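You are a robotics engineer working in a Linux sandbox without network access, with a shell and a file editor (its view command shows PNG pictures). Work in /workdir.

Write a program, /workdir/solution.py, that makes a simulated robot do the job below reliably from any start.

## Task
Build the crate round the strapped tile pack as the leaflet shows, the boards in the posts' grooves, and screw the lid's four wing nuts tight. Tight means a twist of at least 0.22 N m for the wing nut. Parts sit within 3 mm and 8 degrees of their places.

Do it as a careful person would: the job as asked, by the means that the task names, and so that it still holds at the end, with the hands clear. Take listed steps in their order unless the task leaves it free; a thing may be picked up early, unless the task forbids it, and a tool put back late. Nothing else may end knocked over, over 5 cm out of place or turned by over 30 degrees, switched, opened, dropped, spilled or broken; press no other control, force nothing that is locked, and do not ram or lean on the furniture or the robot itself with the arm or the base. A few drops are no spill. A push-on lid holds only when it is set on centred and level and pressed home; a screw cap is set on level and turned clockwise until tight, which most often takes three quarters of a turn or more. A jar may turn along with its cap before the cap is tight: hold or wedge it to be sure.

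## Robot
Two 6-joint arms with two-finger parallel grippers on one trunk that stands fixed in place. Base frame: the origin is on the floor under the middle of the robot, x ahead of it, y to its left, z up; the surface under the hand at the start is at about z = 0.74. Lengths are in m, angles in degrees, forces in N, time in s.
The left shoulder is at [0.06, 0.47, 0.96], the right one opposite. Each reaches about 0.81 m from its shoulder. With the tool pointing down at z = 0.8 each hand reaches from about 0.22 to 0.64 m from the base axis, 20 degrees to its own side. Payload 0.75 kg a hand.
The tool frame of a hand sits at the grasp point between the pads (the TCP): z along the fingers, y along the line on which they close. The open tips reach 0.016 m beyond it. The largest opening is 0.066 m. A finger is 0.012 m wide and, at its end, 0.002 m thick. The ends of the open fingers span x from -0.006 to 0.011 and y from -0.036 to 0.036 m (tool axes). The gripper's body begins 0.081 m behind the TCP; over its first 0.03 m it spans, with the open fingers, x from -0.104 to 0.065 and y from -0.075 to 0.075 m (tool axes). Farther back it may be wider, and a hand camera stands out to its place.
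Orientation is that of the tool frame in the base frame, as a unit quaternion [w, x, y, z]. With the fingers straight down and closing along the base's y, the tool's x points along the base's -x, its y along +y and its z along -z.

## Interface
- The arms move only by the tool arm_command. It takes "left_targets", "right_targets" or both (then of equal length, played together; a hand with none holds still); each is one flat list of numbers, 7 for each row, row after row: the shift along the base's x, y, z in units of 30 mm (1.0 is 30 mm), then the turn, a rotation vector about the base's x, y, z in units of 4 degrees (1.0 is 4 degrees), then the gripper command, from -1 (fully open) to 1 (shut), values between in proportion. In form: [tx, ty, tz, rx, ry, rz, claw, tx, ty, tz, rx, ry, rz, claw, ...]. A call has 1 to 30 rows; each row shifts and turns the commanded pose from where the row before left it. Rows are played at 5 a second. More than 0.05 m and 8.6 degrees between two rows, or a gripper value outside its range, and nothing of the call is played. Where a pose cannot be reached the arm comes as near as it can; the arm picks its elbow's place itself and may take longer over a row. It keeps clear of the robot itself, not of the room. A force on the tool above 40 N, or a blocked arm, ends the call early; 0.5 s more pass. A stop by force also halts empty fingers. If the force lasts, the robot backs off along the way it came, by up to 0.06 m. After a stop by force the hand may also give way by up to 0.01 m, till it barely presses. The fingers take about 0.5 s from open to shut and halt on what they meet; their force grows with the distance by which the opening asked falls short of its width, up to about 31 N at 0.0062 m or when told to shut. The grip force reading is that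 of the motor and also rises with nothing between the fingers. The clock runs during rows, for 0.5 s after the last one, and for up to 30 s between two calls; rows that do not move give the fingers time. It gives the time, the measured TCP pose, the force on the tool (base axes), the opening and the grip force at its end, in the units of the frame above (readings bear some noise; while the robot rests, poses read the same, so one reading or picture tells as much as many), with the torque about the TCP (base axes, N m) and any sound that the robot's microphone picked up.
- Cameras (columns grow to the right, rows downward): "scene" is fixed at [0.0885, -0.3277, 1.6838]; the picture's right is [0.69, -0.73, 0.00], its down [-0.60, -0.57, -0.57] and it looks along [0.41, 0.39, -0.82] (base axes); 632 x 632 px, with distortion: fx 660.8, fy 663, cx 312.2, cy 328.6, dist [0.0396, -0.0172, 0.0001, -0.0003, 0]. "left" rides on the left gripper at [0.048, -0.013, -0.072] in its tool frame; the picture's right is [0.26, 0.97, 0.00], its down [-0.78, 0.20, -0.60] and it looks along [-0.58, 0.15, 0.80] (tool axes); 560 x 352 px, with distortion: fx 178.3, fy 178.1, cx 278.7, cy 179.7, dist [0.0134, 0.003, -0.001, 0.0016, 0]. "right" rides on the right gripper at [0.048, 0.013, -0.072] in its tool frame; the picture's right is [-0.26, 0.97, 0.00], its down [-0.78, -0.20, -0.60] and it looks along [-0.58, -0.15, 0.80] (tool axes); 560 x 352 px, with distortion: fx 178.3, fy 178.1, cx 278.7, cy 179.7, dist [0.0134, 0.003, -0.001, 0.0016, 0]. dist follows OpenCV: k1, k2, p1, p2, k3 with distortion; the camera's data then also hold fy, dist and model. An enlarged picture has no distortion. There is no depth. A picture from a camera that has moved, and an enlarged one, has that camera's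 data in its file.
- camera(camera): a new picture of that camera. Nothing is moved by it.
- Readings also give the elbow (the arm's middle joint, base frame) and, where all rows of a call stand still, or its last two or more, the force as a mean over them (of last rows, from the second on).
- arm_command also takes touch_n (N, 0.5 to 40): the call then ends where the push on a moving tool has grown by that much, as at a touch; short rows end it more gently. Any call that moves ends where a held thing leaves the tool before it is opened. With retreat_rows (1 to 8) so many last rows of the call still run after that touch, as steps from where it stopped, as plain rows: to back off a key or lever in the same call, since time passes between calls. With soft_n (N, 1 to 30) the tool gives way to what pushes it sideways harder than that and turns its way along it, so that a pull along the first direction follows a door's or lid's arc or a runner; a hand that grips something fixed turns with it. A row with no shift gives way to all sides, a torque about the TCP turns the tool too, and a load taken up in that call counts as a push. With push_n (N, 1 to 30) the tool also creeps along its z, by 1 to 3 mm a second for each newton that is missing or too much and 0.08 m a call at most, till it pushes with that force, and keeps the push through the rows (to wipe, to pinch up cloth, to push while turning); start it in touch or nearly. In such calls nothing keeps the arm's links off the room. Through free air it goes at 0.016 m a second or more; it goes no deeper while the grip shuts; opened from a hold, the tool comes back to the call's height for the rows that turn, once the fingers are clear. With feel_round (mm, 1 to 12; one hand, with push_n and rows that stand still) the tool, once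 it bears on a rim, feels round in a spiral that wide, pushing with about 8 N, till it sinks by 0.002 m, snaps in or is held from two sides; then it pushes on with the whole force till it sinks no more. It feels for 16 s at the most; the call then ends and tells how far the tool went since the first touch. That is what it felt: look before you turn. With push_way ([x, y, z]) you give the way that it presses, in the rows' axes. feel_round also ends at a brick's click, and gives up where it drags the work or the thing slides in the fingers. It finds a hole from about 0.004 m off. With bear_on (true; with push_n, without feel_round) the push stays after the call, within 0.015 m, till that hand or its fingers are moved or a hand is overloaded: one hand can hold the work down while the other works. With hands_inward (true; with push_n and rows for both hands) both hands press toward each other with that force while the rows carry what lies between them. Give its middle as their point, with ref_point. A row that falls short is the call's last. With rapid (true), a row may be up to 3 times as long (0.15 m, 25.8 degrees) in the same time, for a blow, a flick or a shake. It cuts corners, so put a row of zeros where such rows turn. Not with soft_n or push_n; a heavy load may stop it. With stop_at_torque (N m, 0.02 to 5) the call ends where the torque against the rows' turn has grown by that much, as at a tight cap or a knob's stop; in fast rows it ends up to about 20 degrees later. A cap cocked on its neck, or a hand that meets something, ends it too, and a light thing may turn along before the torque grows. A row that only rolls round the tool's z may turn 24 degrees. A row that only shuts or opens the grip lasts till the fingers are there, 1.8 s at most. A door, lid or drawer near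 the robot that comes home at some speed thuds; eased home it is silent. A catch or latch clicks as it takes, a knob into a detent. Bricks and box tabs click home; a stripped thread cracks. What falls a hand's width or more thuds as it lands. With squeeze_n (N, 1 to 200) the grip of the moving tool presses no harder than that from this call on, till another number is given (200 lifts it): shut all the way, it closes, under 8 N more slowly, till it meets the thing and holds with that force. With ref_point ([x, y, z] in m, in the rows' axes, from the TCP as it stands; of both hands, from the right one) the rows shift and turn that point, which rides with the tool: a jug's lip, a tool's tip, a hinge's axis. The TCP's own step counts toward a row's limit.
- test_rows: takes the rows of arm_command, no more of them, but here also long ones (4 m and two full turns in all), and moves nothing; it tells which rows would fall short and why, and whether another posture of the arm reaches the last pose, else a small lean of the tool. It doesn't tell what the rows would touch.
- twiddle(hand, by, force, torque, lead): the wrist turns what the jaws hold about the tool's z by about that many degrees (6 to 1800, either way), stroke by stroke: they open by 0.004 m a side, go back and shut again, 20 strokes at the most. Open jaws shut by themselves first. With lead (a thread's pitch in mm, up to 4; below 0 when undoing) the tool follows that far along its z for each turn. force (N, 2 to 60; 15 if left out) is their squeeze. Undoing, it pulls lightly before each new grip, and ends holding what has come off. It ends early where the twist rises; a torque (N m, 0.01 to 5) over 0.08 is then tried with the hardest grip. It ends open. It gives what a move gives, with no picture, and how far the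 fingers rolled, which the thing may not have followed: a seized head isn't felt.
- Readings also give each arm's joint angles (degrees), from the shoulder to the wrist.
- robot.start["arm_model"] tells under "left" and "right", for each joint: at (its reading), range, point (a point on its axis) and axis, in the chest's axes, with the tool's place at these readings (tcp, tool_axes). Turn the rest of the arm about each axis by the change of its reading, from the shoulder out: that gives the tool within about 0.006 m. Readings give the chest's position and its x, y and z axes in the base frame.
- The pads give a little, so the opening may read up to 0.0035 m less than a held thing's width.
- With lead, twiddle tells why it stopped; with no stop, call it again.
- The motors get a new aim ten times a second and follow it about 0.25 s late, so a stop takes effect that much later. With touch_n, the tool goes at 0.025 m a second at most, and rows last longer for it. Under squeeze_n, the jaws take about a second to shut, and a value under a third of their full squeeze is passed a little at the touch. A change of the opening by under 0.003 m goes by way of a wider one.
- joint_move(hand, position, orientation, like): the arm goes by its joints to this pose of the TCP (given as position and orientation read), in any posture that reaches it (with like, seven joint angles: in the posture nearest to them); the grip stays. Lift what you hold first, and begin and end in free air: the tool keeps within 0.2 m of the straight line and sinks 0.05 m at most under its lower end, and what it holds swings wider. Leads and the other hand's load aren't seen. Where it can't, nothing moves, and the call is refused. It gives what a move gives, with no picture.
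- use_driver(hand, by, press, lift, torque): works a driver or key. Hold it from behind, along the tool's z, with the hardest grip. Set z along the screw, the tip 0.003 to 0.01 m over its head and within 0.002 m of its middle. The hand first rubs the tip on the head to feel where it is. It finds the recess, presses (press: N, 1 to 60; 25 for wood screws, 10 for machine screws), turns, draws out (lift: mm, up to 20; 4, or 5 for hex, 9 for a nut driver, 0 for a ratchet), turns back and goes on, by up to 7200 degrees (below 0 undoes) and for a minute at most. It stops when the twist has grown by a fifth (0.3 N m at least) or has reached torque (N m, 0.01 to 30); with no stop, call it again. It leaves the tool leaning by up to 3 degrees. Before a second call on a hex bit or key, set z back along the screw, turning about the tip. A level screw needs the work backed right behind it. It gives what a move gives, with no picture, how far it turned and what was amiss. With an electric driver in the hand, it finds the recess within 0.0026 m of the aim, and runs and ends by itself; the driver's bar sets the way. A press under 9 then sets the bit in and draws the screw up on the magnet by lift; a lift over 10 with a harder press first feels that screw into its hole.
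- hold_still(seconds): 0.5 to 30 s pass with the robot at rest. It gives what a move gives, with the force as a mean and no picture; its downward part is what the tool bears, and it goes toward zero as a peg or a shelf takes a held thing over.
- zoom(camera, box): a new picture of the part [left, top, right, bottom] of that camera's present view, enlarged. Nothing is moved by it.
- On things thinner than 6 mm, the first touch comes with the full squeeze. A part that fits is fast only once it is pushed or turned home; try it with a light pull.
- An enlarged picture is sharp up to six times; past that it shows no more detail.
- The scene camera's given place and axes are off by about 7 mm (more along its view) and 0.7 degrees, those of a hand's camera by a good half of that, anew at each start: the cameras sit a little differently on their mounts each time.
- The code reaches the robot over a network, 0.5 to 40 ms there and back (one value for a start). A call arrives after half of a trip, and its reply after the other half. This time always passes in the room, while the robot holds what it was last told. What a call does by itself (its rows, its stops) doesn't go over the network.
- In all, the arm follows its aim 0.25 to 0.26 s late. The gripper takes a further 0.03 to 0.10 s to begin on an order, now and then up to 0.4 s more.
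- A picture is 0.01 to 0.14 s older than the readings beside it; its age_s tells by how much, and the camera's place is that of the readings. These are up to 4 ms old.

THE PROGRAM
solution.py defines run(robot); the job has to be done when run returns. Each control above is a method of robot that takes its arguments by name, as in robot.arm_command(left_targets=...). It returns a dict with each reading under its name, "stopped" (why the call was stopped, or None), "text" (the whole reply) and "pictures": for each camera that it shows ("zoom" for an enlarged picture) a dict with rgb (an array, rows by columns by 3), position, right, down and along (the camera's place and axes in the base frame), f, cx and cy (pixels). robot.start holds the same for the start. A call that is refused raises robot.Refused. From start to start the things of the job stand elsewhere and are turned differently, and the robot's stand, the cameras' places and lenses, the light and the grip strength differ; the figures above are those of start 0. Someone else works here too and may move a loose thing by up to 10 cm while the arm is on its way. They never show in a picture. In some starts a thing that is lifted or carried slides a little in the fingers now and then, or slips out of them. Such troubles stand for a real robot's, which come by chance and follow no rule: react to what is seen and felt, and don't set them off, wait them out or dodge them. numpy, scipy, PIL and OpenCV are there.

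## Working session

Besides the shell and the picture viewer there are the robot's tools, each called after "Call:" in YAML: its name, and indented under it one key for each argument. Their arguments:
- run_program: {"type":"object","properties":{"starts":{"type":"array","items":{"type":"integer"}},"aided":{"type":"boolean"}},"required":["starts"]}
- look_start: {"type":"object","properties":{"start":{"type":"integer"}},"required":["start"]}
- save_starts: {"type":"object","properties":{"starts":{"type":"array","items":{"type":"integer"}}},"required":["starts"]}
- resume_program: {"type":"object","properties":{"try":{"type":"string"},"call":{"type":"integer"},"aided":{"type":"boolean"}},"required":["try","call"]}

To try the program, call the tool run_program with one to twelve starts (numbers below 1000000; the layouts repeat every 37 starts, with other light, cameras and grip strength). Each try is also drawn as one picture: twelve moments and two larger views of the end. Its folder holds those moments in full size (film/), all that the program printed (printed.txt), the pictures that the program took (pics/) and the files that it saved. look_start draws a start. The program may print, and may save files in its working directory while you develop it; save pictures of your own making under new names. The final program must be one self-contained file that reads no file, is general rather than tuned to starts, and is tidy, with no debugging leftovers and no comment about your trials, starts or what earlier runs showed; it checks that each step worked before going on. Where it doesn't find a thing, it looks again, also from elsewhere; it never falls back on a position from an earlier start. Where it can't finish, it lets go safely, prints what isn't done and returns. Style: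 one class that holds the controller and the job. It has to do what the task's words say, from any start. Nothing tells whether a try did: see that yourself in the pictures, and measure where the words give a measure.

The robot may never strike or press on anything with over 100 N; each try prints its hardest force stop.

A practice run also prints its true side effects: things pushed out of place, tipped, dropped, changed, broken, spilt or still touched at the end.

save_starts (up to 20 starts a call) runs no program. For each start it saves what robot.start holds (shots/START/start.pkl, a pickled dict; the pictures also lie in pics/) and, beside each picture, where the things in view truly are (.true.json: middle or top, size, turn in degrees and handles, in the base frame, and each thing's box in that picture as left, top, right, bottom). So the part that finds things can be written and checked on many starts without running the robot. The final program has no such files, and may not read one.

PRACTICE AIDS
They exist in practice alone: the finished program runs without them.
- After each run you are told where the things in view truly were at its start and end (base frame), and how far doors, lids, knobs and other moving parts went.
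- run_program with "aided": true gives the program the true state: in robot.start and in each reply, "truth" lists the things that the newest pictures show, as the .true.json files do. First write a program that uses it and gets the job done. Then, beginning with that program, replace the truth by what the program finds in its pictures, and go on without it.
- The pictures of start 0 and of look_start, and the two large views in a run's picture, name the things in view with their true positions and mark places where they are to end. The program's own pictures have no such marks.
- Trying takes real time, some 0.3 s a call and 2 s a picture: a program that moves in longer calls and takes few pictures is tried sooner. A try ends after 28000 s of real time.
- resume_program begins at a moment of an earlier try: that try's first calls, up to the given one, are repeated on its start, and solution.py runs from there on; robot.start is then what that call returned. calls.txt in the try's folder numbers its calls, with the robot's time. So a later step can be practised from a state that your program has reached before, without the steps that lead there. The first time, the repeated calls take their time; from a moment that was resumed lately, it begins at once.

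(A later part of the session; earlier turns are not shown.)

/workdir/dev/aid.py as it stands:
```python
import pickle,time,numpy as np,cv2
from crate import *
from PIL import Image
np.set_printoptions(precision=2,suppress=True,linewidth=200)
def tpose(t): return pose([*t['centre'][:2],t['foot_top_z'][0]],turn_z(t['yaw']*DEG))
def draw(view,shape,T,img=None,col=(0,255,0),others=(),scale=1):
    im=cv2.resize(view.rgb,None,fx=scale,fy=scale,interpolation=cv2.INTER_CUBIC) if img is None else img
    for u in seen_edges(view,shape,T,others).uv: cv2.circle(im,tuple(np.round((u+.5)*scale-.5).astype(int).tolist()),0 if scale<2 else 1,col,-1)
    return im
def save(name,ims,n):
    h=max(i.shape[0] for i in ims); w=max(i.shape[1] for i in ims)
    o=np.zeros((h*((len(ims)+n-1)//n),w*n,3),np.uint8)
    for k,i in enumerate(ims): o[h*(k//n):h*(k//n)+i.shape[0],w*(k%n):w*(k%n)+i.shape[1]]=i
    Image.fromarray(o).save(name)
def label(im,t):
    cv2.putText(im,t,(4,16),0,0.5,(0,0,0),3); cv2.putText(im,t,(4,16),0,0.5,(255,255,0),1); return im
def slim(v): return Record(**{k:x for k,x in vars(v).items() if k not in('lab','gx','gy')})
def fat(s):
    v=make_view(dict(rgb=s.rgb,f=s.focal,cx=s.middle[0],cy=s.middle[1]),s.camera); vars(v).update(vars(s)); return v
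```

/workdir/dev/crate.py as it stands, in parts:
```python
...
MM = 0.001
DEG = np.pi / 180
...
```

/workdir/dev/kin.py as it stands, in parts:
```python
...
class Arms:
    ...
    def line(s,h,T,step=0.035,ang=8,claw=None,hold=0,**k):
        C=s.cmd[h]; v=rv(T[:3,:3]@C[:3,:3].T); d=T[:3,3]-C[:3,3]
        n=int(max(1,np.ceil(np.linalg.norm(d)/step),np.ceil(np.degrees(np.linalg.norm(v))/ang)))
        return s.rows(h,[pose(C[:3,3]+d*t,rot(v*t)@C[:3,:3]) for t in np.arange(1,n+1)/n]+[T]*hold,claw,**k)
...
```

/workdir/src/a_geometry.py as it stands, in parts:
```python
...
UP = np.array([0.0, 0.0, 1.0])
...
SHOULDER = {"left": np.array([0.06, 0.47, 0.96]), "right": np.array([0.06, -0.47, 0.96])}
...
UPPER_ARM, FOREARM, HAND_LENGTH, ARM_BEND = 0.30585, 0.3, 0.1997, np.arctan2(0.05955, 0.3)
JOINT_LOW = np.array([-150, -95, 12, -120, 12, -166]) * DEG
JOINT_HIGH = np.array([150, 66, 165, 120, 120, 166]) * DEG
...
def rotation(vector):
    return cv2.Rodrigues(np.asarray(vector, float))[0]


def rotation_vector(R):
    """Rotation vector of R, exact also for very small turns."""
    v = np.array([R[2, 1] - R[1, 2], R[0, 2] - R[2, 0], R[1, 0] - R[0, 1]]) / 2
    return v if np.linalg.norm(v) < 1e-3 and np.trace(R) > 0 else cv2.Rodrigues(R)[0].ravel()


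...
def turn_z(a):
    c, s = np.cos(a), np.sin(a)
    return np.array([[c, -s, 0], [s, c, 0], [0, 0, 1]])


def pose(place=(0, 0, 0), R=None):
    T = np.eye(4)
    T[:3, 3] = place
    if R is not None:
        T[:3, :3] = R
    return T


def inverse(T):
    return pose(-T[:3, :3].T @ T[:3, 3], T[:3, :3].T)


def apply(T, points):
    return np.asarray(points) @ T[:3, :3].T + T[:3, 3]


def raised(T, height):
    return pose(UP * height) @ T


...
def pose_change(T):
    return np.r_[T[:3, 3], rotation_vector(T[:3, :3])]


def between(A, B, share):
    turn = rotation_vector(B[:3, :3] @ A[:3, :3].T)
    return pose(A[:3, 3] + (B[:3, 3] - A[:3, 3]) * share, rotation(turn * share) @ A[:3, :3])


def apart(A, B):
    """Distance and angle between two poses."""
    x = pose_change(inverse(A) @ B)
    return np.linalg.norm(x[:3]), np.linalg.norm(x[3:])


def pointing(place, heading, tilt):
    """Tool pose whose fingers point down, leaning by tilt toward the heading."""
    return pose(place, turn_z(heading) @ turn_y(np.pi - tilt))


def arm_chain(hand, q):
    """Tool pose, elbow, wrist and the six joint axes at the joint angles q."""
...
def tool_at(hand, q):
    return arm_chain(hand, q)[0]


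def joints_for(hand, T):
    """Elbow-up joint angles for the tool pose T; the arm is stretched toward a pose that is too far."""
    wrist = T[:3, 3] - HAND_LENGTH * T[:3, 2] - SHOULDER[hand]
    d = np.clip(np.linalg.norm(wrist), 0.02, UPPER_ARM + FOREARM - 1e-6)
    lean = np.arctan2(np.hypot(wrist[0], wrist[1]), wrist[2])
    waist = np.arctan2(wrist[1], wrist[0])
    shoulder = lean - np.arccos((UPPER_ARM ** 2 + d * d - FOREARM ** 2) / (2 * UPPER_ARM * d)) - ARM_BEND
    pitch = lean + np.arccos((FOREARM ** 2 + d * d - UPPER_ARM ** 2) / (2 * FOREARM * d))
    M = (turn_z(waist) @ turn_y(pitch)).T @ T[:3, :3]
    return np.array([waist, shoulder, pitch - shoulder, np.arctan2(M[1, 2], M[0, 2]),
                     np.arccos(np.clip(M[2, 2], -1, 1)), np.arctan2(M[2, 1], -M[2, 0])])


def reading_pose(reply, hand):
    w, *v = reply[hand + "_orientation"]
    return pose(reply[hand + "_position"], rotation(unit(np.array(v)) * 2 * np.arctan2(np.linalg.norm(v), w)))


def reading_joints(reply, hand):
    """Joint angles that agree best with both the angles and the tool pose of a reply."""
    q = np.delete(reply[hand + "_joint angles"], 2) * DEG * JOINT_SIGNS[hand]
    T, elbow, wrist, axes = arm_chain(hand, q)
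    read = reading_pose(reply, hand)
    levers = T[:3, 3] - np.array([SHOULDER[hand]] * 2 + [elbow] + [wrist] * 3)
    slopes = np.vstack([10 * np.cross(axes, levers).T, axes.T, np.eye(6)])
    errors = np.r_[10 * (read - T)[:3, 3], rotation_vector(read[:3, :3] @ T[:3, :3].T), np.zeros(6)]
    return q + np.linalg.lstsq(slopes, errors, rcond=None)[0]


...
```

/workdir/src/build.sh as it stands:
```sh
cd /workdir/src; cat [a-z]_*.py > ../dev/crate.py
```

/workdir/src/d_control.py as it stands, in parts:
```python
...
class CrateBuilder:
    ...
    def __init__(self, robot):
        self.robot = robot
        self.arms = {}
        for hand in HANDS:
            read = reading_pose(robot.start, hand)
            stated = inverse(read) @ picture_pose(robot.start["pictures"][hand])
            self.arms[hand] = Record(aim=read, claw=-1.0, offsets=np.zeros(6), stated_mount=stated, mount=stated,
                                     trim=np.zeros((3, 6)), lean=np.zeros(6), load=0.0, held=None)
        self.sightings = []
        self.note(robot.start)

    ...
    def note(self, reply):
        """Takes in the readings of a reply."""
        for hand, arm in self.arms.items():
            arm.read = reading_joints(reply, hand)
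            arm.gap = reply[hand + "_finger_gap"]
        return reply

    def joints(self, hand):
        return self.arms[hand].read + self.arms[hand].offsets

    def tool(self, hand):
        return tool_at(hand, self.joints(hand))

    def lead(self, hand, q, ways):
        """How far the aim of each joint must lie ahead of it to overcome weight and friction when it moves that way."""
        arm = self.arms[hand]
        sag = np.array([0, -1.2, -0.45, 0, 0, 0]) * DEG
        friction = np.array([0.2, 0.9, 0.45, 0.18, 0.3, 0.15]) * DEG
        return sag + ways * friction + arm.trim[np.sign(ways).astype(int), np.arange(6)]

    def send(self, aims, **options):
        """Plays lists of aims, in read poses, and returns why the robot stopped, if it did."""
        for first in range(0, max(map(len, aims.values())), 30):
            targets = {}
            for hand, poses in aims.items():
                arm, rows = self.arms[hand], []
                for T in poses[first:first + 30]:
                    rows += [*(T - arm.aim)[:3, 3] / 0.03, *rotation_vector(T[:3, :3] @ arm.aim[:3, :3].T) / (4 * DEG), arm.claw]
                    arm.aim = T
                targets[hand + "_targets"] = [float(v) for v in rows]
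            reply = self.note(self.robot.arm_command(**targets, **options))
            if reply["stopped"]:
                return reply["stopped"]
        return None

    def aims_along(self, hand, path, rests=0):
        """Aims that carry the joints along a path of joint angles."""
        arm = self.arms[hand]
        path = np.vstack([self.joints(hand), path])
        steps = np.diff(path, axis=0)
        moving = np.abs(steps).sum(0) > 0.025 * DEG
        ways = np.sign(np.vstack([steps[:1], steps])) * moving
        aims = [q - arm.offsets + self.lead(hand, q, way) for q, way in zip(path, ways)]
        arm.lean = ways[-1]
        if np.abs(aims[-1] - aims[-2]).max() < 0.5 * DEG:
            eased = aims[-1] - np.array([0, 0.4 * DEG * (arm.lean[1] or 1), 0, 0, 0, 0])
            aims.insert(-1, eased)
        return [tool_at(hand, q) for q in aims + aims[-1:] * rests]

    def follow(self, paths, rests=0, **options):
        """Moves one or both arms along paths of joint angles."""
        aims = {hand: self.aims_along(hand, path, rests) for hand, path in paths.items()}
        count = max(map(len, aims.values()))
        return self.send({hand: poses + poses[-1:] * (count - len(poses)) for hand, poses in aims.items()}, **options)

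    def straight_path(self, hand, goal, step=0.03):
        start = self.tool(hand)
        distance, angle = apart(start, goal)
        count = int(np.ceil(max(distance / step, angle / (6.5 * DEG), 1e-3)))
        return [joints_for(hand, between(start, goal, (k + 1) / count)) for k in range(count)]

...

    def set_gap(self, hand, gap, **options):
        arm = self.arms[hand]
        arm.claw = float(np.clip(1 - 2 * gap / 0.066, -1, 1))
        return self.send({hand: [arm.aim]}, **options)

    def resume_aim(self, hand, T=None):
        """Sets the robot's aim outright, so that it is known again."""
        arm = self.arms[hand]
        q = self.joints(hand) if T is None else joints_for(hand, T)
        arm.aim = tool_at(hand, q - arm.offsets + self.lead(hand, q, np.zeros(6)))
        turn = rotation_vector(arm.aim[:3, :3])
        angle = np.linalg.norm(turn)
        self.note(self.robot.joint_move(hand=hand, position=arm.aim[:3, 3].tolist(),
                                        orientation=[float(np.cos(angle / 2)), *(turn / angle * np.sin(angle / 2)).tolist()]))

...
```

```bash
cd /workdir/dev; python - <<'E'
from aid import *
log=pickle.load(open('../runs/010_start12/data.pkl','rb'))
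for tag,L in log.items():
    print(tag,L[0][0][:3,3]/MM)
    Q=np.array([q for a,q in L]); P=np.array([tool_at('left',q)[:3,3] for q in Q])
    if tag in 'xyz':
        for k in range(3): print('  d'+'xyz'[k],np.diff(P[:,k]/MM).round(1))
    for j in {'roll':[5],'rx':[3,4],'z':[2,4],'x':[0,4],'y':[0,4]}[tag]: print('  dq%d'%j,np.diff(Q[:,j]/DEG).round(2))
E
```

```text
roll [ 422.23  200.3  1037.09]
  dq5 [-0.    0.   -0.   -0.28  0.    0.    0.01  0.01  0.    0.   -0.28  0.    0.    0.   -0.49 -0.01 -0.   -0.   -0.   -0.01 -0.31  0.    0.01  0.    0.    0.    0.   -0.    0.   -0.59  0.   -0.   -0.19
 -0.    0.  ]
z [ 422.23  200.3  1036.84]
  dx [-0.   0.1 -0.1 -0.1  0.   0.3 -0.1  0.  -0.3 -0.2 -0.1 -0.   0.3 -0.1  0.2 -0.1 -0.   0.1  0.   0.   0.3 -0.1  0.   0.  -0.1  0.   0.1  0.   0.1  0.   0.1  0.   0.1  0.2 -0.2]
  dy [ 0.   0.   0.4  0.1 -0.  -0.1 -0.1 -0.   0.4 -0.1  0.1  0.  -0.2  0.1 -0.1  0.1 -0.1 -0.1  0.1 -0.   0.  -0.  -0.1 -0.   0.1 -0.   0.2  0.1 -0.1 -0.  -0.1 -0.   0.  -0.2  0.2]
  dz [-0.2 -2.  -1.7 -0.2 -0.1 -0.2 -0.3 -0.1 -0.9 -0.7 -0.3 -0.1 -0.5 -0.2 -0.1 -0.2 -0.2 -0.1 -0.2 -0.2 -1.  -0.2 -0.7 -0.2 -0.1 -0.2 -0.2 -0.1 -0.2 -0.1 -0.3 -0.1 -0.2 -0.5 -1.2]
  dq2 [ 0.05  0.31  0.34  0.07  0.01  0.    0.02  0.01  0.28  0.1   0.05  0.02  0.04  0.07  0.01  0.03 -0.03  0.08  0.02  0.01  0.17  0.02  0.2   0.01  0.06  0.01  0.02  0.01  0.06  0.01  0.03  0.01  0.04
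  0.09  0.25]
  dq4 [-0.04 -0.28 -0.23 -0.03 -0.   -0.08 -0.01 -0.   -0.15 -0.06 -0.01 -0.02 -0.14 -0.03 -0.06  0.    0.02 -0.13 -0.01 -0.01 -0.21 -0.   -0.23 -0.01 -0.02 -0.01 -0.01 -0.   -0.09 -0.   -0.07 -0.   -0.05
 -0.16 -0.19]
x [ 422.48  200.3  1028.09]
  dx [ 0.1  0.4  0.   0.2  0.1  0.1  0.1 -0.   0.1  0.1  0.1  0.8  0.1  0.1  0.9  0.1  0.1  0.1  0.2  0.   1.   0.1  0.1  0.1  0.1  0.1  0.1  0.2  0.1  0.6  0.3  0.1  0.7  0.1  0. ]
  dy [ 0.   0.3  0.1 -0.2 -0.  -0.1  0.   0.  -0.  -0.  -0.3  0.4 -0.1  0.   0.8 -0.  -0.  -0.1  0.  -0.   0.  -0.1  0.  -0.  -0.1  0.1 -0.1  0.  -0.1 -0.1 -0.   0.  -0.3  0.  -0.1]
  dz [ 0.1  0.1  0.1 -0.2  0.1  0.1 -0.   0.1  0.1  0.1  0.1 -0.6  0.1  0.1 -0.3  0.2  0.1 -0.  -0.1  0.3 -0.2  0.1  0.1  0.1 -0.3  0.   0.1 -0.4  0.1 -1.3  0.1 -0.  -0.1  0.   0.1]
  dq0 [ 0.01  0.06  0.01 -0.   -0.   -0.    0.01  0.01  0.01 -0.   -0.02  0.11 -0.    0.01  0.13  0.01  0.01 -0.    0.02 -0.    0.07 -0.01  0.01  0.01  0.01  0.02 -0.    0.02 -0.01  0.05  0.01  0.01  0.02
  0.01  0.  ]
  dq4 [-0.    0.02  0.01 -0.01 -0.   -0.01 -0.01  0.11  0.05 -0.03 -0.02  0.04  0.07 -0.   -0.07  0.03  0.03  0.01 -0.02  0.05  0.18 -0.04 -0.    0.05  0.   -0.04  0.04  0.   -0.04  0.03  0.01 -0.01 -0.01
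  0.04  0.03]
y [ 431.23  200.55 1028.09]
  dx [-0.2  0.3 -0.1 -0.4  0.5 -0.  -0.3  0.2  0.   0.2  0.  -0.   0.3  0.  -0.1  0.5 -0.5  0.2 -0.   0.2 -0.  -0.1  0.2  0.   0.3 -0.  -0.3 -0.1 -0.5  0.1 -0.1  0.2  0.3  0.   0. ]
  dy [0.6 0.8 0.1 0.3 0.4 0.1 0.3 0.4 0.1 0.7 0.1 0.1 0.7 0.  0.1 0.4 0.1 0.4 0.3 0.3 0.2 0.2 0.4 0.1 0.1 0.1 0.2 0.1 0.9 0.7 0.1 0.4 0.2 0.1 0.1]
  dz [ 0.   0.2  0.1 -0.1 -0.2  0.1 -0.1 -0.   0.  -0.2  0.   0.1  0.4  0.   0.1 -0.  -0.8 -0.   0.3 -0.   0.1  0.1  0.1  0.1 -0.   0.3 -0.5  0.  -0.2  0.5  0.   0.   0.2  0.1  0. ]
  dq0 [ 0.04  0.1   0.01  0.    0.08  0.01  0.01  0.06  0.01  0.09  0.01 -0.    0.09  0.    0.    0.07 -0.02  0.06  0.03  0.05  0.02  0.01  0.05  0.02  0.03  0.02 -0.02  0.    0.06  0.06  0.    0.08  0.05
  0.01  0.01]
  dq4 [-0.01 -0.01 -0.04  0.   -0.04 -0.02 -0.07 -0.02  0.   -0.01  0.   -0.02  0.    0.   -0.   -0.06 -0.11 -0.02  0.01 -0.03 -0.    0.02  0.01  0.01 -0.01 -0.07 -0.03  0.01 -0.2   0.03 -0.04  0.01  0.
  0.01  0.  ]
rx [ 431.23  209.3  1028.09]
  dq3 [ 0.01 -0.    0.   -0.   -0.    0.    0.3   0.   -0.   -0.   -0.04 -0.   -0.    0.04  0.02  0.25  0.2  -0.    0.02 -0.    0.01 -0.04 -0.    0.22  0.04 -0.   -0.    0.17  0.06 -0.   -0.    0.02 -0.
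  0.25 -0.02]
  dq4 [-0.04  0.02  0.   -0.01  0.01 -0.01  0.55  0.03  0.   -0.01 -0.02  0.04  0.01  0.05  0.01  0.36  0.05 -0.01 -0.05 -0.   -0.03 -0.05  0.01  0.46  0.16  0.02  0.    0.07 -0.03  0.01 -0.   -0.11 -0.05
  0.51  0.05]
```

```bash
cd /workdir/src; python - <<'E'
s=open('a_geometry.py').read()
s=s.replace("JOINT_LOW = np.array([-150, -95, 12, -120, 12, -166]) * DEG","JOINT_LOW = np.array([-150, -95, 33, -120, 15, -166]) * DEG")
s=s.replace('''def joints_for(''','''def tool_slopes(hand, q, point=(0, 0, 0)):
    """How a point of the tool shifts and the tool turns with each joint."""
    T, elbow, wrist, axes = arm_chain(hand, q)
    levers = apply(T, point) - np.array([SHOULDER[hand]] * 2 + [elbow] + [wrist] * 3)
    return np.vstack([np.cross(axes, levers).T, axes.T])


def within_reach(q):
    return bool(((q > JOINT_LOW) & (q < JOINT_HIGH)).all())


def sag_and_play(hand, q):
    """How far each joint hangs behind its aim by weight, and how far friction lets it stop to either side of that."""
    T, elbow, wrist, _ = arm_chain(hand, q)
    at_elbow, at_wrist, at_tool = (np.array([elbow, wrist, T[:3, 3]]) - SHOULDER[hand]) @ turn_z(q[0])[:, 0]
    sag = [0, -2.5 * at_wrist - 0.6 * (at_tool - at_wrist), -1.3 * (at_wrist - at_elbow) - 0.5 * (at_tool - at_wrist), 0, 0, 0]
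    return np.array(sag) * DEG, np.array([0.14, 0.6 + abs(at_wrist), 0.4, 0.14, 0.28, 0.13]) * DEG


def joints_for(''',1)
s=s.replace('''    T, elbow, wrist, axes = arm_chain(hand, q)
    read = reading_pose(reply, hand)
    levers = T[:3, 3] - np.array([SHOULDER[hand]] * 2 + [elbow] + [wrist] * 3)
    slopes = np.vstack([10 * np.cross(axes, levers).T, axes.T, np.eye(6)])
''','''    T, read = tool_at(hand, q), reading_pose(reply, hand)
    slopes = np.vstack([tool_slopes(hand, q) * np.repeat([10, 1], 3)[:, None], np.eye(6)])
''')
open('a_geometry.py','w').write(s)
s=open('d_control.py').read()
a=s.index('    def lead(self'); b=s.index('    def set_gap(')
s=s[:a]+'''    def send(self, aims, **options):
        """Plays lists of aims, in read poses, and returns why the robot stopped, if it did."""
        count = max(map(len, aims.values()))
        last, steps = {hand: self.arms[hand].aim for hand in aims}, []
        for k in range(count):
            goals = {hand: poses[min(k, len(poses) - 1)] for hand, poses in aims.items()}
            distance, angle = np.max([apart(last[hand], goals[hand]) for hand in aims], axis=0)
            parts = int(max(distance / 0.049, angle / (8.4 * DEG))) + 1
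            steps += [{hand: between(last[hand], goals[hand], (i + 1) / parts) for hand in aims} for i in range(parts)]
            last = goals
        for first in range(0, len(steps), 30):
            targets = {hand + "_targets": [] for hand in aims}
            for step in steps[first:first + 30]:
                for hand, T in step.items():
                    arm = self.arms[hand]
                    row = np.r_[(T - arm.aim)[:3, 3] / 0.03, rotation_vector(T[:3, :3] @ arm.aim[:3, :3].T) / (4 * DEG), arm.claw]
                    targets[hand + "_targets"] += row.tolist()
                    arm.aim = T
            reply = self.note(self.robot.arm_command(**targets, **options))
            if reply["stopped"]:
                return reply["stopped"]
        return None

    def aim_for(self, hand, q, ways):
        """The aim that brings the joints to q when each comes there the given way."""
        arm, (sag, play) = self.arms[hand], sag_and_play(hand, q)
        return tool_at(hand, q - arm.offsets + arm.trim + sag + ways * play)

    def follow(self, paths, rests=0, learn=0.5, **options):
        """Moves one or both arms along paths of joint angles, with the aim led ahead against friction."""
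        aims = {}
        for hand, path in paths.items():
            path = np.vstack([self.joints(hand), path])
            steps = np.diff(path, axis=0)
            ways = np.sign(np.vstack([steps[:1], steps])) * (np.abs(steps).sum(0) > 0.05 * DEG)
            aims[hand] = [self.aim_for(hand, q, way) for q, way in zip(path, ways)]
            aims[hand] += aims[hand][-1:] * rests
            self.arms[hand].slack = ways[-1] * sag_and_play(hand, path[-1])[1]
        stopped = self.send(aims, **options)
        for hand, path in paths.items():
            if not stopped:
                self.arms[hand].trim += learn * np.clip(path[-1] - self.joints(hand), -2 * DEG, 2 * DEG)
        return stopped

    def straight_path(self, hand, goal, step=0.03, start=None):
        start = self.tool(hand) if start is None else start
        distance, angle = apart(start, goal)
        count = int(np.ceil(max(distance / step, angle / (6.5 * DEG), 1e-3)))
        return [joints_for(hand, between(start, goal, (k + 1) / count)) for k in range(count)]

    def joint_path(self, hand, start, goal):
        poses = [tool_at(hand, start + (goal - start) * share) for share in np.linspace(0, 1, 13)]
        longest = np.max([apart(a, b) for a, b in zip(poses, poses[1:])], axis=0) * 12
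        count = int(np.ceil(max(longest[0] / 0.04, longest[1] / (7.2 * DEG), 1e-3)))
        return [start + (goal - start) * (k + 1) / count for k in range(count)]

    def sink(self, hand, depth, aside=(0, 0), point=(0, 0, 0), step=0.004, **options):
        """Lowers the tool by shifts alone, steered so that in spite of friction its point goes aside as asked."""
        arm, q = self.arms[hand], self.joints(hand)
        begin, slack, aims = q, arm.slack, [arm.aim]
        grid = np.mgrid[-4:4.01:0.125, -4:4.01:0.125].reshape(2, -1).T * MM
        count = int(np.ceil(depth / step))
        for _ in range(count):
            play, slopes = sag_and_play(hand, q)[1] * 0.9, tool_slopes(hand, q, point)
            shifts = np.c_[grid + aside, np.full(len(grid), -depth / count)]
            pulls = np.clip(slack, -play, play) + shifts @ np.linalg.inv(tool_slopes(hand, q))[:, :3].T
            moves = pulls - np.clip(pulls, -play, play)
            misses = (moves @ slopes[:3].T - np.r_[aside, -depth / count]) * [1, 1, 0.2]
            best = np.argmin((misses ** 2).sum(1) + 0.004 * (grid ** 2).sum(1))
            q, slack, aside = q + moves[best], (pulls - moves)[best], -misses[best, :2]
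            aims.append(pose(shifts[best]) @ aims[-1])
        pulled = joints_for(hand, aims[-1]) - joints_for(hand, aims[0])
        stopped = self.send({hand: aims[1:]}, **options)
        arm.slack = np.clip(arm.slack + pulled - (self.joints(hand) - begin), -play, play)
        return stopped

    def come_over(self, hand, goal, point=(0, 0, 0), tolerance=0.5 * MM, room=0.012, tries=3):
        """Brings the tool down to the goal in free air, with its point steered onto the goal's plumb line."""
        target = apply(goal, point)
        for _ in range(tries):
            for _ in range(3):
                top = raised(goal, room + 0.008)
                path = self.straight_path(hand, top) + self.straight_path(hand, raised(goal, room), 0.004, top)
                self.follow({hand: path}, learn=0.7)
                if apart(self.tool(hand), goal)[1] < 0.4 * DEG + 15 * tolerance:
                    break
            for _ in range(10):
                error = target - apply(self.tool(hand), point)
                steady = np.hypot(*error[:2]) < tolerance
                self.trace("over", hand, error, self.tool(hand), goal)
                if error[2] > -1.5 * MM:
                    break
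                self.sink(hand, max(1.5 * MM, -error[2] - 2.5 * MM) if steady else 1.5 * MM, error[:2], point)
            if steady:
                return True
        return False

'''+s[b:]
s=s.replace("trim=np.zeros((3, 6)), lean=np.zeros(6), load=0.0, held=None","trim=np.zeros(6), slack=np.zeros(6), held=None")
s=s.replace("arm.aim = tool_at(hand, q - arm.offsets + self.lead(hand, q, np.zeros(6)))","arm.aim = self.aim_for(hand, q, 0)")
open('d_control.py','w').write(s)
E
sh build.sh
cat > ../solution.py <<'E'
import sys; sys.path.insert(0,'/workdir/dev')
from aid import *
class Dev(CrateBuilder):
    def trace(s,tag,*a):
        if tag=='over':
            h,e,T,G=a; print('   ',turn_z(-s.joints(h)[0])@e/MM,pose_change(inverse(G)@T)[3:]/DEG)
def run(robot):
    c=Dev(robot); h='left'; arm=c.arms[h]
    c.follow({'right':c.joint_path('right',c.joints('right'),joints_for('right',pointing([0.26,-0.62,1.08],-35*DEG,0)))})
    for r,z,tilt,az,hd in [(0.3,1.03,0,-20,0),(0.45,1.03,0,-60,70),(0.52,1.02,0,-50,0),(0.58,1.03,20,-55,15),(0.62,1.03,30,-45,-20),(0.68,1.03,45,-60,0),(0.5,1.03,25,-40,80),(0.45,1.0,30,-70,0)]:
        T=pointing(np.r_[SHOULDER[h][:2]+r*turn_z(az*DEG)[:2,0],z],(az+hd)*DEG,tilt*DEG); pt=apply(inverse(T),T[:3,3]-UP*0.09)
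        q=joints_for(h,raised(T,0.02)); print(r,tilt,(q/DEG).round())
        c.follow({h:c.joint_path(h,c.joints(h),q)})
        ok=c.come_over(h,T,pt)
        for d in(0.004,0.004,0.02):
            c.sink(h,d,point=pt); print('  sink',ok,turn_z(-q[0])@(apply(T,pt)-apply(c.tool(h),pt))/MM)
E
```

```text
(no output)
```

Call:
run_program:
  starts: [12]
  aided: true

```text
start 12: the program ran to its end; ended at 132 s after 126 calls; force stops 0; side effects: none; picture: runs/011_start12/film.png
truly, at the start (base frame, m): crate base middle [0.37, 0.119, 0.815], turned 148.0 degrees; strapped tile pack middle [0.406, 0.474, 0.79], turned -30.0 degrees; grooved post middle [0.279, 0.336, 0.792], turned 93.0 degrees; grooved post middle [0.662, 0.362, 0.792], turned 84.0 degrees; grooved post middle [0.546, 0.12, 0.792], turned -59.0 degrees; grooved post middle [0.277, 0.543, 0.792], turned -81.0 degrees; long side board middle [0.356, 0.323, 0.774], turned -85.0 degrees; long side board middle [0.395, 0.326, 0.774], turned -85.0 degrees; long side board middle [0.435, 0.329, 0.774], turned -85.0 degrees; long side board middle [0.475, 0.333, 0.774], turned -85.0 degrees; short side board middle [0.303, -0.234, 0.774], turned 0.0 degrees; short side board middle [0.302, -0.194, 0.774], turned 0.0 degrees; short side board middle [0.302, -0.154, 0.774], turned 0.0 degrees; short side board middle [0.302, -0.114, 0.774], turned 0.0 degrees; crate lid middle [0.471, -0.162, 0.756], turned -93.0 degrees; wing nut middle [0.29, -0.411, 0.75], turned -14.0 degrees
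truly, at the end (base frame, m): crate base middle [0.37, 0.119, 0.815], turned 148.0 degrees; strapped tile pack middle [0.406, 0.474, 0.79], turned -30.0 degrees; grooved post middle [0.279, 0.336, 0.792], turned 93.0 degrees; grooved post middle [0.662, 0.362, 0.792], turned 84.0 degrees; grooved post middle [0.546, 0.12, 0.792], turned -59.0 degrees; grooved post middle [0.277, 0.543, 0.792], turned -81.0 degrees; long side board middle [0.356, 0.323, 0.774], turned -85.0 degrees; long side board middle [0.395, 0.326, 0.774], turned -85.0 degrees; long side board middle [0.435, 0.329, 0.774], turned -85.0 degrees; long side board middle [0.475, 0.333, 0.774], turned -85.0 degrees; short side board middle [0.303, -0.234, 0.774], turned 0.0 degrees; short side board middle [0.302, -0.194, 0.774], turned 0.0 degrees; short side board middle [0.302, -0.154, 0.774], turned 0.0 degrees; short side board middle [0.302, -0.114, 0.774], turned 0.0 degrees; crate lid middle [0.471, -0.162, 0.756], turned -93.0 degrees; wing nut middle [0.29, -0.411, 0.75], turned -14.0 degrees
 False [ 1.85 -0.02  3.61]
  sink False [ 3.24 -0.11  7.29]
  sink False [ 4.77 -0.4  26.41]
0.58 20 [-57.  35.  42.   6.  84. -17.]
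    [ -0.32  -1.78 -12.72] [-0.39 -0.16 -0.13]
    [ -0.19   0.13 -10.21] [-0.43 -0.07 -0.13]
    [0.38 0.27 0.29] [-0.53  0.13 -0.08]
  sink True [0.53 0.19 4.09]
  sink True [0.77 0.41 7.46]
  sink True [ 2.32  0.36 27.86]
0.62 30 [-41.  39.  38. -12.  75.  24.]
    [ -1.22   0.96 -16.38] [ 0.53 -0.1   0.18]
    [-0.05 -0.29 -6.72] [0.73 0.22 0.27]
    [-0.37 -0.41 -3.1 ] [0.6  0.07 0.04]
    [ 0.09 -0.44 -1.41] [ 0.57  0.07 -0.01]
  sink True [ 0.17 -0.3   2.39]
  sink True [ 0.43 -0.59  6.81]
  sink True [ 1.9  -0.27 25.58]
0.68 45 [-60.  41.  40.  -0.  53.   0.]
    [ -1.48   1.3  -10.19] [ 0.46 -0.18  0.25]
    [ 0.04 -0.81 -7.98] [ 0.44 -0.18  0.24]
    [ 0.53 -1.13 -7.4 ] [ 0.42 -0.26  0.21]
    [ 1.03 -1.19 -5.89] [ 0.39 -0.2   0.18]
    [ 1.15  0.17 -4.57] [ 0.38 -0.2   0.24]
    [ 1.57  0.36 -3.29] [ 0.39 -0.23  0.24]
    [ 1.36  0.49 -3.61] [ 0.39 -0.29  0.19]
    [ 0.45  0.57 -4.13] [ 0.39 -0.52  0.17]
    [ 0.37  0.74 -4.51] [ 0.45 -0.56  0.19]
    [-1.26 -0.63 -5.72] [ 0.44 -0.99  0.22]
    [  0.83  -1.35 -21.31] [-0.23 -0.68  0.01]
    [ -0.19  -0.71 -21.4 ] [-0.21 -0.92 -0.12]
    [ -0.04   0.25 -21.1 ] [-0.2  -0.89 -0.1 ]
    [0.84 0.51 7.58] [-0.11 -0.2  -0.11]
    [ -1.57  -2.07 -17.41] [-0.07 -0.57 -0.04]
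    [ 0.24 -0.26 -8.42] [-0.11  0.04 -0.02]
    [ 1.29 -0.33  1.39] [-0.12  0.46 -0.02]
  sink False [2.24 0.2  6.49]
  sink False [3.64 0.41 9.9 ]
  sink False [ 5.68  1.03 29.31]
0.5 25 [-50.  28.  55.  25.  96. -87.]
    [ -0.38  -1.49 -12.38] [-0.07 -0.35 -0.13]
    [  0.03  -0.9  -10.26] [-0.11 -0.36 -0.25]
    [-0.07  0.38 -9.38] [-0.09 -0.36 -0.24]
    [-0.76  0.23 -2.91] [ 0.08 -0.46 -0.05]
    [ 0.46  0.14 -0.46] [ 0.   -0.45 -0.06]
  sink True [ 1.71 -0.    3.18]
  sink True [2.54 0.09 7.35]
  sink True [ 5.52  0.08 26.99]
0.45 30 [-70.  -0. 103.  -0.  47.   0.]
    [  0.98  -0.   -13.02] [ 0.41 -0.03 -0.43]
    [  1.2   -0.19 -10.99] [ 0.39  0.03 -0.43]
    [ 0.48  0.39 -9.34] [ 0.41  0.1  -0.44]
    [ 0.15  0.3  -8.31] [ 0.42 -0.02 -0.31]
    [-0.27 -0.01 -2.73] [ 0.42 -0.02 -0.36]
    [ 0.56 -0.13 -0.92] [ 0.41  0.1  -0.39]
    [  0.39   0.99 -11.91] [ 0.41 -0.06  0.19]
    [  0.21   0.12 -10.41] [0.43 0.04 0.11]
    [ 0.07 -0.19 -2.81] [ 0.41 -0.02  0.13]
    [ 0.23 -0.31 -0.58] [0.39 0.01 0.05]
  sink True [-0.04 -0.21  3.2 ]
  sink True [ 0.03 -0.34  6.41]
  sink True [ 0.41 -0.49 27.1 ]
```

```bash
cd /workdir; cat runs/011_start12/printed.txt
```

```text
0.3 0 [-20. -11. 104.  -0.  87.   0.]
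    [ -1.13   0.77 -14.94] [ 0.27 -0.6   0.32]
    [ -0.48   0.67 -13.81] [ 0.24 -0.51  0.33]
    [ -0.04  -0.08 -12.44] [ 0.2  -0.34  0.33]
    [ 1.94 -0.49 -1.62] [ 0.2  -0.16  0.28]
    [ 0.52 -0.6   1.69] [0.21 0.13 0.27]
    [  0.34  -0.1  -12.63] [0.11 0.14 0.05]
    [-1.36  0.55 -2.55] [0.12 0.15 0.16]
    [0.52 0.48 0.39] [0.1  0.45 0.17]
    [ -0.67   0.82 -12.23] [ 0.19  0.01 -0.11]
    [ 0.17  0.03 -9.83] [ 0.21  0.13 -0.1 ]
    [-0.41 -0.53 -3.6 ] [ 0.2  -0.06 -0.1 ]
    [-0.08 -0.3  -2.69] [ 0.22 -0.06 -0.09]
    [ 0.73 -0.4  -0.11] [ 0.22  0.08 -0.1 ]
  sink False [ 1.61 -0.53  3.56]
  sink False [ 1.58 -0.31  7.28]
  sink False [ 2.34 -0.3  26.78]
0.45 0 [-60.  18.  67.   0.  95. -70.]
    [ -1.18  -0.61 -13.01] [ 0.   -0.31 -0.05]
    [ 0.39 -0.88 -9.21] [-0.31 -0.23 -0.06]
    [-0.51  0.37 -9.12] [ 0.08 -0.32  0.01]
    [-0.8   0.47 -7.81] [ 0.13 -0.34  0.02]
    [-0.21  0.45 -4.89] [ 0.03 -0.31 -0.03]
    [-0.04 -0.67 -2.82] [ 0.01 -0.33  0.01]
    [ 0.37 -0.78 -0.83] [ 0.   -0.33  0.01]
    [ -0.95   0.47 -11.82] [0.11 0.05 0.06]
    [ 0.29  0.23 -9.87] [0.07 0.04 0.06]
    [ 0.88 -0.36 -2.52] [0.09 0.06 0.06]
    [ 1.06 -0.46 -1.  ] [0.08 0.05 0.05]
    [ -0.65  -2.32 -16.  ] [ 0.39 -0.28  0.05]
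    [  0.07   1.45 -13.58] [ 0.27 -0.22  0.14]
    [  0.09   1.59 -12.11] [ 0.23 -0.2   0.15]
    [  0.42   0.27 -10.34] [ 0.2  -0.19  0.11]
    [ 0.04  0.11 -9.79] [ 0.28 -0.21  0.15]
    [ 1.19 -0.2  -0.01] [ 0.02 -0.11  0.13]
  sink False [ 2.47 -0.38  6.09]
  sink False [ 3.86 -0.4  11.08]
  sink False [ 6.06 -0.23 29.7 ]
0.52 0 [-50.  38.  37.   0. 105.   0.]
    [-1.5   1.15 -8.2 ] [0.68 0.31 0.03]
    [ 0.99  0.44 -6.7 ] [0.67 0.29 0.14]
    [ 1.25 -0.03 -4.41] [0.68 0.32 0.1 ]
    [ 1.24 -0.03 -4.51] [0.68 0.31 0.1 ]
    [ 0.91 -0.78 -5.01] [0.71 0.21 0.11]
    [-0.28 -0.9  -4.92] [ 0.71 -0.03  0.1 ]
    [-1.6  -0.2  -3.36] [ 0.71 -0.24  0.14]
    [-1.34  0.9  -1.33] [ 0.69 -0.13  0.1 ]
    [ -0.26   1.31 -15.55] [ 0.31 -0.5   0.15]
    [  0.84  -0.72 -10.63] [ 0.3  -0.09  0.09]
    [ 0.99 -0.66 -9.12] [ 0.21 -0.05 -0.27]
    [ 0.59 -0.4  -8.29] [ 0.2  -0.11 -0.26]
    [ 0.96  0.63 -4.78] [ 0.17  0.05 -0.25]
    [ 0.93  0.63 -5.01] [ 0.17  0.03 -0.25]
    [-0.62 -0.04 -4.13] [ 0.2  -0.28 -0.29]
    [-0.9  -0.2  -3.22] [ 0.2 -0.3 -0.3]
    [ 0.49 -0.25  0.48] [ 0.17  0.07 -0.3 ]
    [ -0.25  -0.57 -12.54] [-0.12  0.01  0.07]
    [ 0.44 -0.52 -7.42] [-0.11  0.35 -0.11]
    [ 0.03  0.3  -7.38] [-0.11  0.27 -0.11]
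    [ 1.1   0.49 -0.32] [-0.08  0.44 -0.11]
  sink False [ 1.85 -0.02  3.61]
  sink False [ 3.24 -0.11  7.29]
  sink False [ 4.77 -0.4  26.41]
0.58 20 [-57.  35.  42.   6.  84. -17.]
    [ -0.32  -1.78 -12.72] [-0.39 -0.16 -0.13]
    [ -0.19   0.13 -10.21] [-0.43 -0.07 -0.13]
    [0.38 0.27 0.29] [-0.53  0.13 -0.08]
  sink True [0.53 0.19 4.09]
  sink True [0.77 0.41 7.46]
  sink True [ 2.32  0.36 27.86]
0.62 30 [-41.  39.  38. -12.  75.  24.]
    [ -1.22   0.96 -16.38] [ 0.53 -0.1   0.18]
    [-0.05 -0.29 -6.72] [0.73 0.22 0.27]
    [-0.37 -0.41 -3.1 ] [0.6  0.07 0.04]
    [ 0.09 -0.44 -1.41] [ 0.57  0.07 -0.01]
  sink True [ 0.17 -0.3   2.39]
  sink True [ 0.43 -0.59  6.81]
  sink True [ 1.9  -0.27 25.58]
0.68 45 [-60.  41.  40.  -0.  53.   0.]
    [ -1.48   1.3  -10.19] [ 0.46 -0.18  0.25]
    [ 0.04 -0.81 -7.98] [ 0.44 -0.18  0.24]
    [ 0.53 -1.13 -7.4 ] [ 0.42 -0.26  0.21]
    [ 1.03 -1.19 -5.89] [ 0.39 -0.2   0.18]
    [ 1.15  0.17 -4.57] [ 0.38 -0.2   0.24]
    [ 1.57  0.36 -3.29] [ 0.39 -0.23  0.24]
    [ 1.36  0.49 -3.61] [ 0.39 -0.29  0.19]
    [ 0.45  0.57 -4.13] [ 0.39 -0.52  0.17]
    [ 0.37  0.74 -4.51] [ 0.45 -0.56  0.19]
    [-1.26 -0.63 -5.72] [ 0.44 -0.99  0.22]
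    [  0.83  -1.35 -21.31] [-0.23 -0.68  0.01]
    [ -0.19  -0.71 -21.4 ] [-0.21 -0.92 -0.12]
    [ -0.04   0.25 -21.1 ] [-0.2  -0.89 -0.1 ]
    [0.84 0.51 7.58] [-0.11 -0.2  -0.11]
    [ -1.57  -2.07 -17.41] [-0.07 -0.57 -0.04]
    [ 0.24 -0.26 -8.42] [-0.11  0.04 -0.02]
    [ 1.29 -0.33  1.39] [-0.12  0.46 -0.02]
  sink False [2.24 0.2  6.49]
  sink False [3.64 0.41 9.9 ]
  sink False [ 5.68  1.03 29.31]
0.5 25 [-50.  28.  55.  25.  96. -87.]
    [ -0.38  -1.49 -12.38] [-0.07 -0.35 -0.13]
    [  0.03  -0.9  -10.26] [-0.11 -0.36 -0.25]
    [-0.07  0.38 -9.38] [-0.09 -0.36 -0.24]
    [-0.76  0.23 -2.91] [ 0.08 -0.46 -0.05]
    [ 0.46  0.14 -0.46] [ 0.   -0.45 -0.06]
  sink True [ 1.71 -0.    3.18]
  sink True [2.54 0.09 7.35]
  sink True [ 5.52  0.08 26.99]
0.45 30 [-70.  -0. 103.  -0.  47.   0.]
    [  0.98  -0.   -13.02] [ 0.41 -0.03 -0.43]
    [  1.2   -0.19 -10.99] [ 0.39  0.03 -0.43]
    [ 0.48  0.39 -9.34] [ 0.41  0.1  -0.44]
    [ 0.15  0.3  -8.31] [ 0.42 -0.02 -0.31]
    [-0.27 -0.01 -2.73] [ 0.42 -0.02 -0.36]
    [ 0.56 -0.13 -0.92] [ 0.41  0.1  -0.39]
    [  0.39   0.99 -11.91] [ 0.41 -0.06  0.19]
    [  0.21   0.12 -10.41] [0.43 0.04 0.11]
    [ 0.07 -0.19 -2.81] [ 0.41 -0.02  0.13]
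    [ 0.23 -0.31 -0.58] [0.39 0.01 0.05]
  sink True [-0.04 -0.21  3.2 ]
  sink True [ 0.03 -0.34  6.41]
  sink True [ 0.41 -0.49 27.1 ]
```

```bash
cd /workdir/src; python - <<'E'
s=open('d_control.py').read()
a=s.index('    def sink(self'); b=s.index('    def set_gap(')
s=s[:a]+'''    def sink(self, hand, depth, step=0.004, **options):
        """Lowers the aim by shifts alone, which keeps the joints' friction as it is."""
        count = int(np.ceil(depth / step))
        aim = self.arms[hand].aim
        return self.send({hand: [raised(aim, -depth * (k + 1) / count) for k in range(count)]}, **options)

    def come_over(self, hand, goal, point=(0, 0, 0), tolerance=0.6 * MM, tries=9):
        """Comes down on the goal in free air, the same way each time, until the tool's point is on its plumb line."""
        arm, target = self.arms[hand], apply(goal, point)
        top = raised(goal, 0.014)
        self.follow({hand: self.straight_path(hand, top) + self.straight_path(hand, raised(goal, 0.006), 0.004, top)})
        side = turn_z(self.joints(hand)[0])[:, 1]
        aim = arm.aim
        for _ in range(tries):
            self.send({hand: [pose((side * out + UP * up) * MM) @ aim for out, up in ((5, 11), (-1, 8), (-1, 4), (0, 0))]})
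            now = self.tool(hand)
            error, turn = target - apply(now, point), rotation_vector(goal[:3, :3] @ now[:3, :3].T)
            self.trace("over", hand, error, now, goal)
            level = np.linalg.norm(turn) < 0.2 * DEG + 14 * tolerance
            if level and np.hypot(*error[:2]) < tolerance and abs(error[2]) < 3 * MM:
                return True
            turned = pose(aim[:3, 3], rotation(turn * (not level) * 0.8) @ aim[:3, :3])
            aim = pose(error * [0.9, 0.9, 0.7] + apply(aim, point) - apply(turned, point)) @ turned
        return False

'''+s[b:]
s=s.replace("            self.arms[hand].slack = ways[-1] * sag_and_play(hand, path[-1])[1]\n","").replace(" slack=np.zeros(6),","")
open('d_control.py','w').write(s)
E
sh build.sh; sed -i 's/c.sink(h,d,point=pt)/c.sink(h,d)/' ../solution.py
```

```text
(no output)
```

Call:
run_program:
  starts: [12]
  aided: true

```text
start 12: the program ran to its end; ended at 99 s after 71 calls; force stops 0; side effects: none; picture: runs/012_start12/film.png
truly, at the start (base frame, m): crate base middle [0.37, 0.119, 0.815], turned 148.0 degrees; strapped tile pack middle [0.406, 0.474, 0.79], turned -30.0 degrees; grooved post middle [0.279, 0.336, 0.792], turned 93.0 degrees; grooved post middle [0.662, 0.362, 0.792], turned 84.0 degrees; grooved post middle [0.546, 0.12, 0.792], turned -59.0 degrees; grooved post middle [0.277, 0.543, 0.792], turned -81.0 degrees; long side board middle [0.356, 0.323, 0.774], turned -85.0 degrees; long side board middle [0.395, 0.326, 0.774], turned -85.0 degrees; long side board middle [0.435, 0.329, 0.774], turned -85.0 degrees; long side board middle [0.475, 0.333, 0.774], turned -85.0 degrees; short side board middle [0.303, -0.234, 0.774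], turned 0.0 degrees; short side board middle [0.302, -0.194, 0.774], turned 0.0 degrees; short side board middle [0.302, -0.154, 0.774], turned 0.0 degrees; short side board middle [0.302, -0.114, 0.774], turned 0.0 degrees; crate lid middle [0.471, -0.162, 0.756], turned -93.0 degrees; wing nut middle [0.29, -0.411, 0.75], turned -14.0 degrees
truly, at the end (base frame, m): crate base middle [0.37, 0.119, 0.815], turned 148.0 degrees; strapped tile pack middle [0.406, 0.474, 0.79], turned -30.0 degrees; grooved post middle [0.279, 0.336, 0.792], turned 93.0 degrees; grooved post middle [0.662, 0.362, 0.792], turned 84.0 degrees; grooved post middle [0.546, 0.12, 0.792], turned -59.0 degrees; grooved post middle [0.277, 0.543, 0.792], turned -81.0 degrees; long side board middle [0.356, 0.323, 0.774], turned -85.0 degrees; long side board middle [0.395, 0.326, 0.774], turned -85.0 degrees; long side board middle [0.435, 0.329, 0.774], turned -85.0 degrees; long side board middle [0.475, 0.333, 0.774], turned -85.0 degrees; short side board middle [0.303, -0.234, 0.774], turned 0.0 degrees; short side board middle [0.302, -0.194, 0.774], turned 0.0 degrees; short side board middle [0.302, -0.154, 0.774], turned 0.0 degrees; short side board middle [0.302, -0.114, 0.774], turned 0.0 degrees; crate lid middle [0.471, -0.162, 0.756], turned -93.0 degrees; wing nut middle [0.29, -0.411, 0.75], turned -14.0 degrees
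0.3 0 [-20. -11. 104.  -0.  87.   0.]
    [ -1.37   1.85 -10.45] [ 0.41 -0.46  0.41]
    [-0.68 -0.39 -3.92] [-0.01 -0.17 -0.18]
    [ 1.8  -0.47  1.38] [ 0.12  0.24 -0.2 ]
    [ 0.4  -0.15 -0.63] [ 0.13  0.03 -0.18]
  sink True [-0.76 -0.    2.14]
  sink True [-0.45 -0.23  6.75]
  sink True [-1.23 -0.34 27.09]
0.45 0 [-60.  18.  67.   0.  95. -70.]
    [ -2.5   -0.37 -12.08] [ 0.56 -0.54 -0.08]
    [-0.28 -0.58 -2.03] [ 0.13 -0.39 -0.08]
    [-0.28  0.88 -0.84] [ 0.18 -0.38 -0.05]
    [ 0.14 -0.53 -0.73] [ 0.12 -0.33 -0.05]
  sink True [ 0.46 -0.46  4.88]
  sink True [ 0.29 -0.48  7.6 ]
  sink True [ 0.62 -0.31 27.08]
0.52 0 [-50.  38.  37.   0. 105.   0.]
    [-1.16  1.42 -3.43] [0.5  0.31 0.07]
    [ 0.29  0.48 -2.42] [0.5  0.34 0.07]
  sink True [-0.66  0.61  1.48]
  sink True [-0.22  0.52  6.08]
  sink True [ 0.7   0.53 25.58]
0.58 20 [-57.  35.  42.   6.  84. -17.]
    [-1.8   0.71 -6.31] [ 0.2  -0.37  0.  ]
    [ 0.2   0.22 -0.99] [ 0.24 -0.31  0.04]
  sink True [-0.3   0.15  2.3 ]
  sink True [-0.23  0.12  5.68]
  sink True [ 1.15  0.03 26.47]
0.62 30 [-41.  39.  38. -12.  75.  24.]
    [-1.49  0.71 -6.9 ] [ 0.36 -0.08 -0.05]
    [0.75 0.04 1.09] [0.39 0.15 0.05]
    [-0.44 -0.08 -4.61] [ 0.3  -0.28  0.01]
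    [ 0.91 -0.26  2.92] [ 0.45  0.13 -0.1 ]
    [-1.59  0.69 -8.23] [ 0.18 -0.64  0.12]
    [ 0.52 -0.9   6.4 ] [ 0.39  0.12 -0.08]
    [ 0.25  0.51 -1.59] [ 0.35 -0.17  0.02]
  sink True [-0.    0.4   4.45]
  sink True [ 0.84  0.36 10.48]
  sink True [ 2.21  0.31 29.78]
0.68 45 [-60.  41.  40.  -0.  53.   0.]
    [-0.24  0.24 -4.62] [0.26 0.04 0.18]
    [ 0.14  0.49 -1.72] [0.27 0.04 0.18]
  sink True [0.53 0.46 2.38]
  sink True [1.2  0.38 5.77]
  sink True [ 2.02  0.34 25.38]
0.5 25 [-50.  28.  55.  25.  96. -87.]
    [ -2.25  -1.87 -10.03] [ 0.75 -0.88 -0.38]
    [ 0.89 -0.01 -4.19] [ 0.07 -0.07 -0.1 ]
    [ 0.18  0.15 -1.9 ] [ 0.24 -0.1  -0.11]
  sink True [-0.34  0.36  0.87]
  sink True [0.58 0.28 6.08]
  sink True [ 0.68  0.55 26.3 ]
0.45 30 [-70.  -0. 103.  -0.  47.   0.]
    [ 1.95  0.17 -5.24] [ 0.46  0.25 -0.43]
    [-0.49  0.41 -4.33] [ 0.45 -0.08 -0.5 ]
    [-0.26  0.15 -1.42] [ 0.48 -0.05 -0.51]
    [-0.31  1.8   0.19] [ 0.15 -0.11 -0.21]
    [-0.62 -0.73 -0.28] [ 0.13 -0.11 -0.24]
    [0.13 0.52 0.29] [ 0.16  0.04 -0.29]
  sink True [0.58 0.36 4.09]
  sink True [0.24 0.34 7.58]
  sink True [ 0.33  0.24 27.69]
```

```bash
cd /workdir; head -48 runs/012_start12/printed.txt
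```

```text
0.3 0 [-20. -11. 104.  -0.  87.   0.]
    [ -1.37   1.85 -10.45] [ 0.41 -0.46  0.41]
    [-0.68 -0.39 -3.92] [-0.01 -0.17 -0.18]
    [ 1.8  -0.47  1.38] [ 0.12  0.24 -0.2 ]
    [ 0.4  -0.15 -0.63] [ 0.13  0.03 -0.18]
  sink True [-0.76 -0.    2.14]
  sink True [-0.45 -0.23  6.75]
  sink True [-1.23 -0.34 27.09]
0.45 0 [-60.  18.  67.   0.  95. -70.]
    [ -2.5   -0.37 -12.08] [ 0.56 -0.54 -0.08]
    [-0.28 -0.58 -2.03] [ 0.13 -0.39 -0.08]
    [-0.28  0.88 -0.84] [ 0.18 -0.38 -0.05]
    [ 0.14 -0.53 -0.73] [ 0.12 -0.33 -0.05]
  sink True [ 0.46 -0.46  4.88]
  sink True [ 0.29 -0.48  7.6 ]
  sink True [ 0.62 -0.31 27.08]
0.52 0 [-50.  38.  37.   0. 105.   0.]
    [-1.16  1.42 -3.43] [0.5  0.31 0.07]
    [ 0.29  0.48 -2.42] [0.5  0.34 0.07]
  sink True [-0.66  0.61  1.48]
  sink True [-0.22  0.52  6.08]
  sink True [ 0.7   0.53 25.58]
0.58 20 [-57.  35.  42.   6.  84. -17.]
    [-1.8   0.71 -6.31] [ 0.2  -0.37  0.  ]
    [ 0.2   0.22 -0.99] [ 0.24 -0.31  0.04]
  sink True [-0.3   0.15  2.3 ]
  sink True [-0.23  0.12  5.68]
  sink True [ 1.15  0.03 26.47]
0.62 30 [-41.  39.  38. -12.  75.  24.]
    [-1.49  0.71 -6.9 ] [ 0.36 -0.08 -0.05]
    [0.75 0.04 1.09] [0.39 0.15 0.05]
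    [-0.44 -0.08 -4.61] [ 0.3  -0.28  0.01]
    [ 0.91 -0.26  2.92] [ 0.45  0.13 -0.1 ]
    [-1.59  0.69 -8.23] [ 0.18 -0.64  0.12]
    [ 0.52 -0.9   6.4 ] [ 0.39  0.12 -0.08]
    [ 0.25  0.51 -1.59] [ 0.35 -0.17  0.02]
  sink True [-0.    0.4   4.45]
  sink True [ 0.84  0.36 10.48]
  sink True [ 2.21  0.31 29.78]
0.68 45 [-60.  41.  40.  -0.  53.   0.]
    [-0.24  0.24 -4.62] [0.26 0.04 0.18]
    [ 0.14  0.49 -1.72] [0.27 0.04 0.18]
  sink True [0.53 0.46 2.38]
  sink True [1.2  0.38 5.77]
  sink True [ 2.02  0.34 25.38]
0.5 25 [-50.  28.  55.  25.  96. -87.]
    [ -2.25  -1.87 -10.03] [ 0.75 -0.88 -0.38]
    [ 0.89 -0.01 -4.19] [ 0.07 -0.07 -0.1 ]
```

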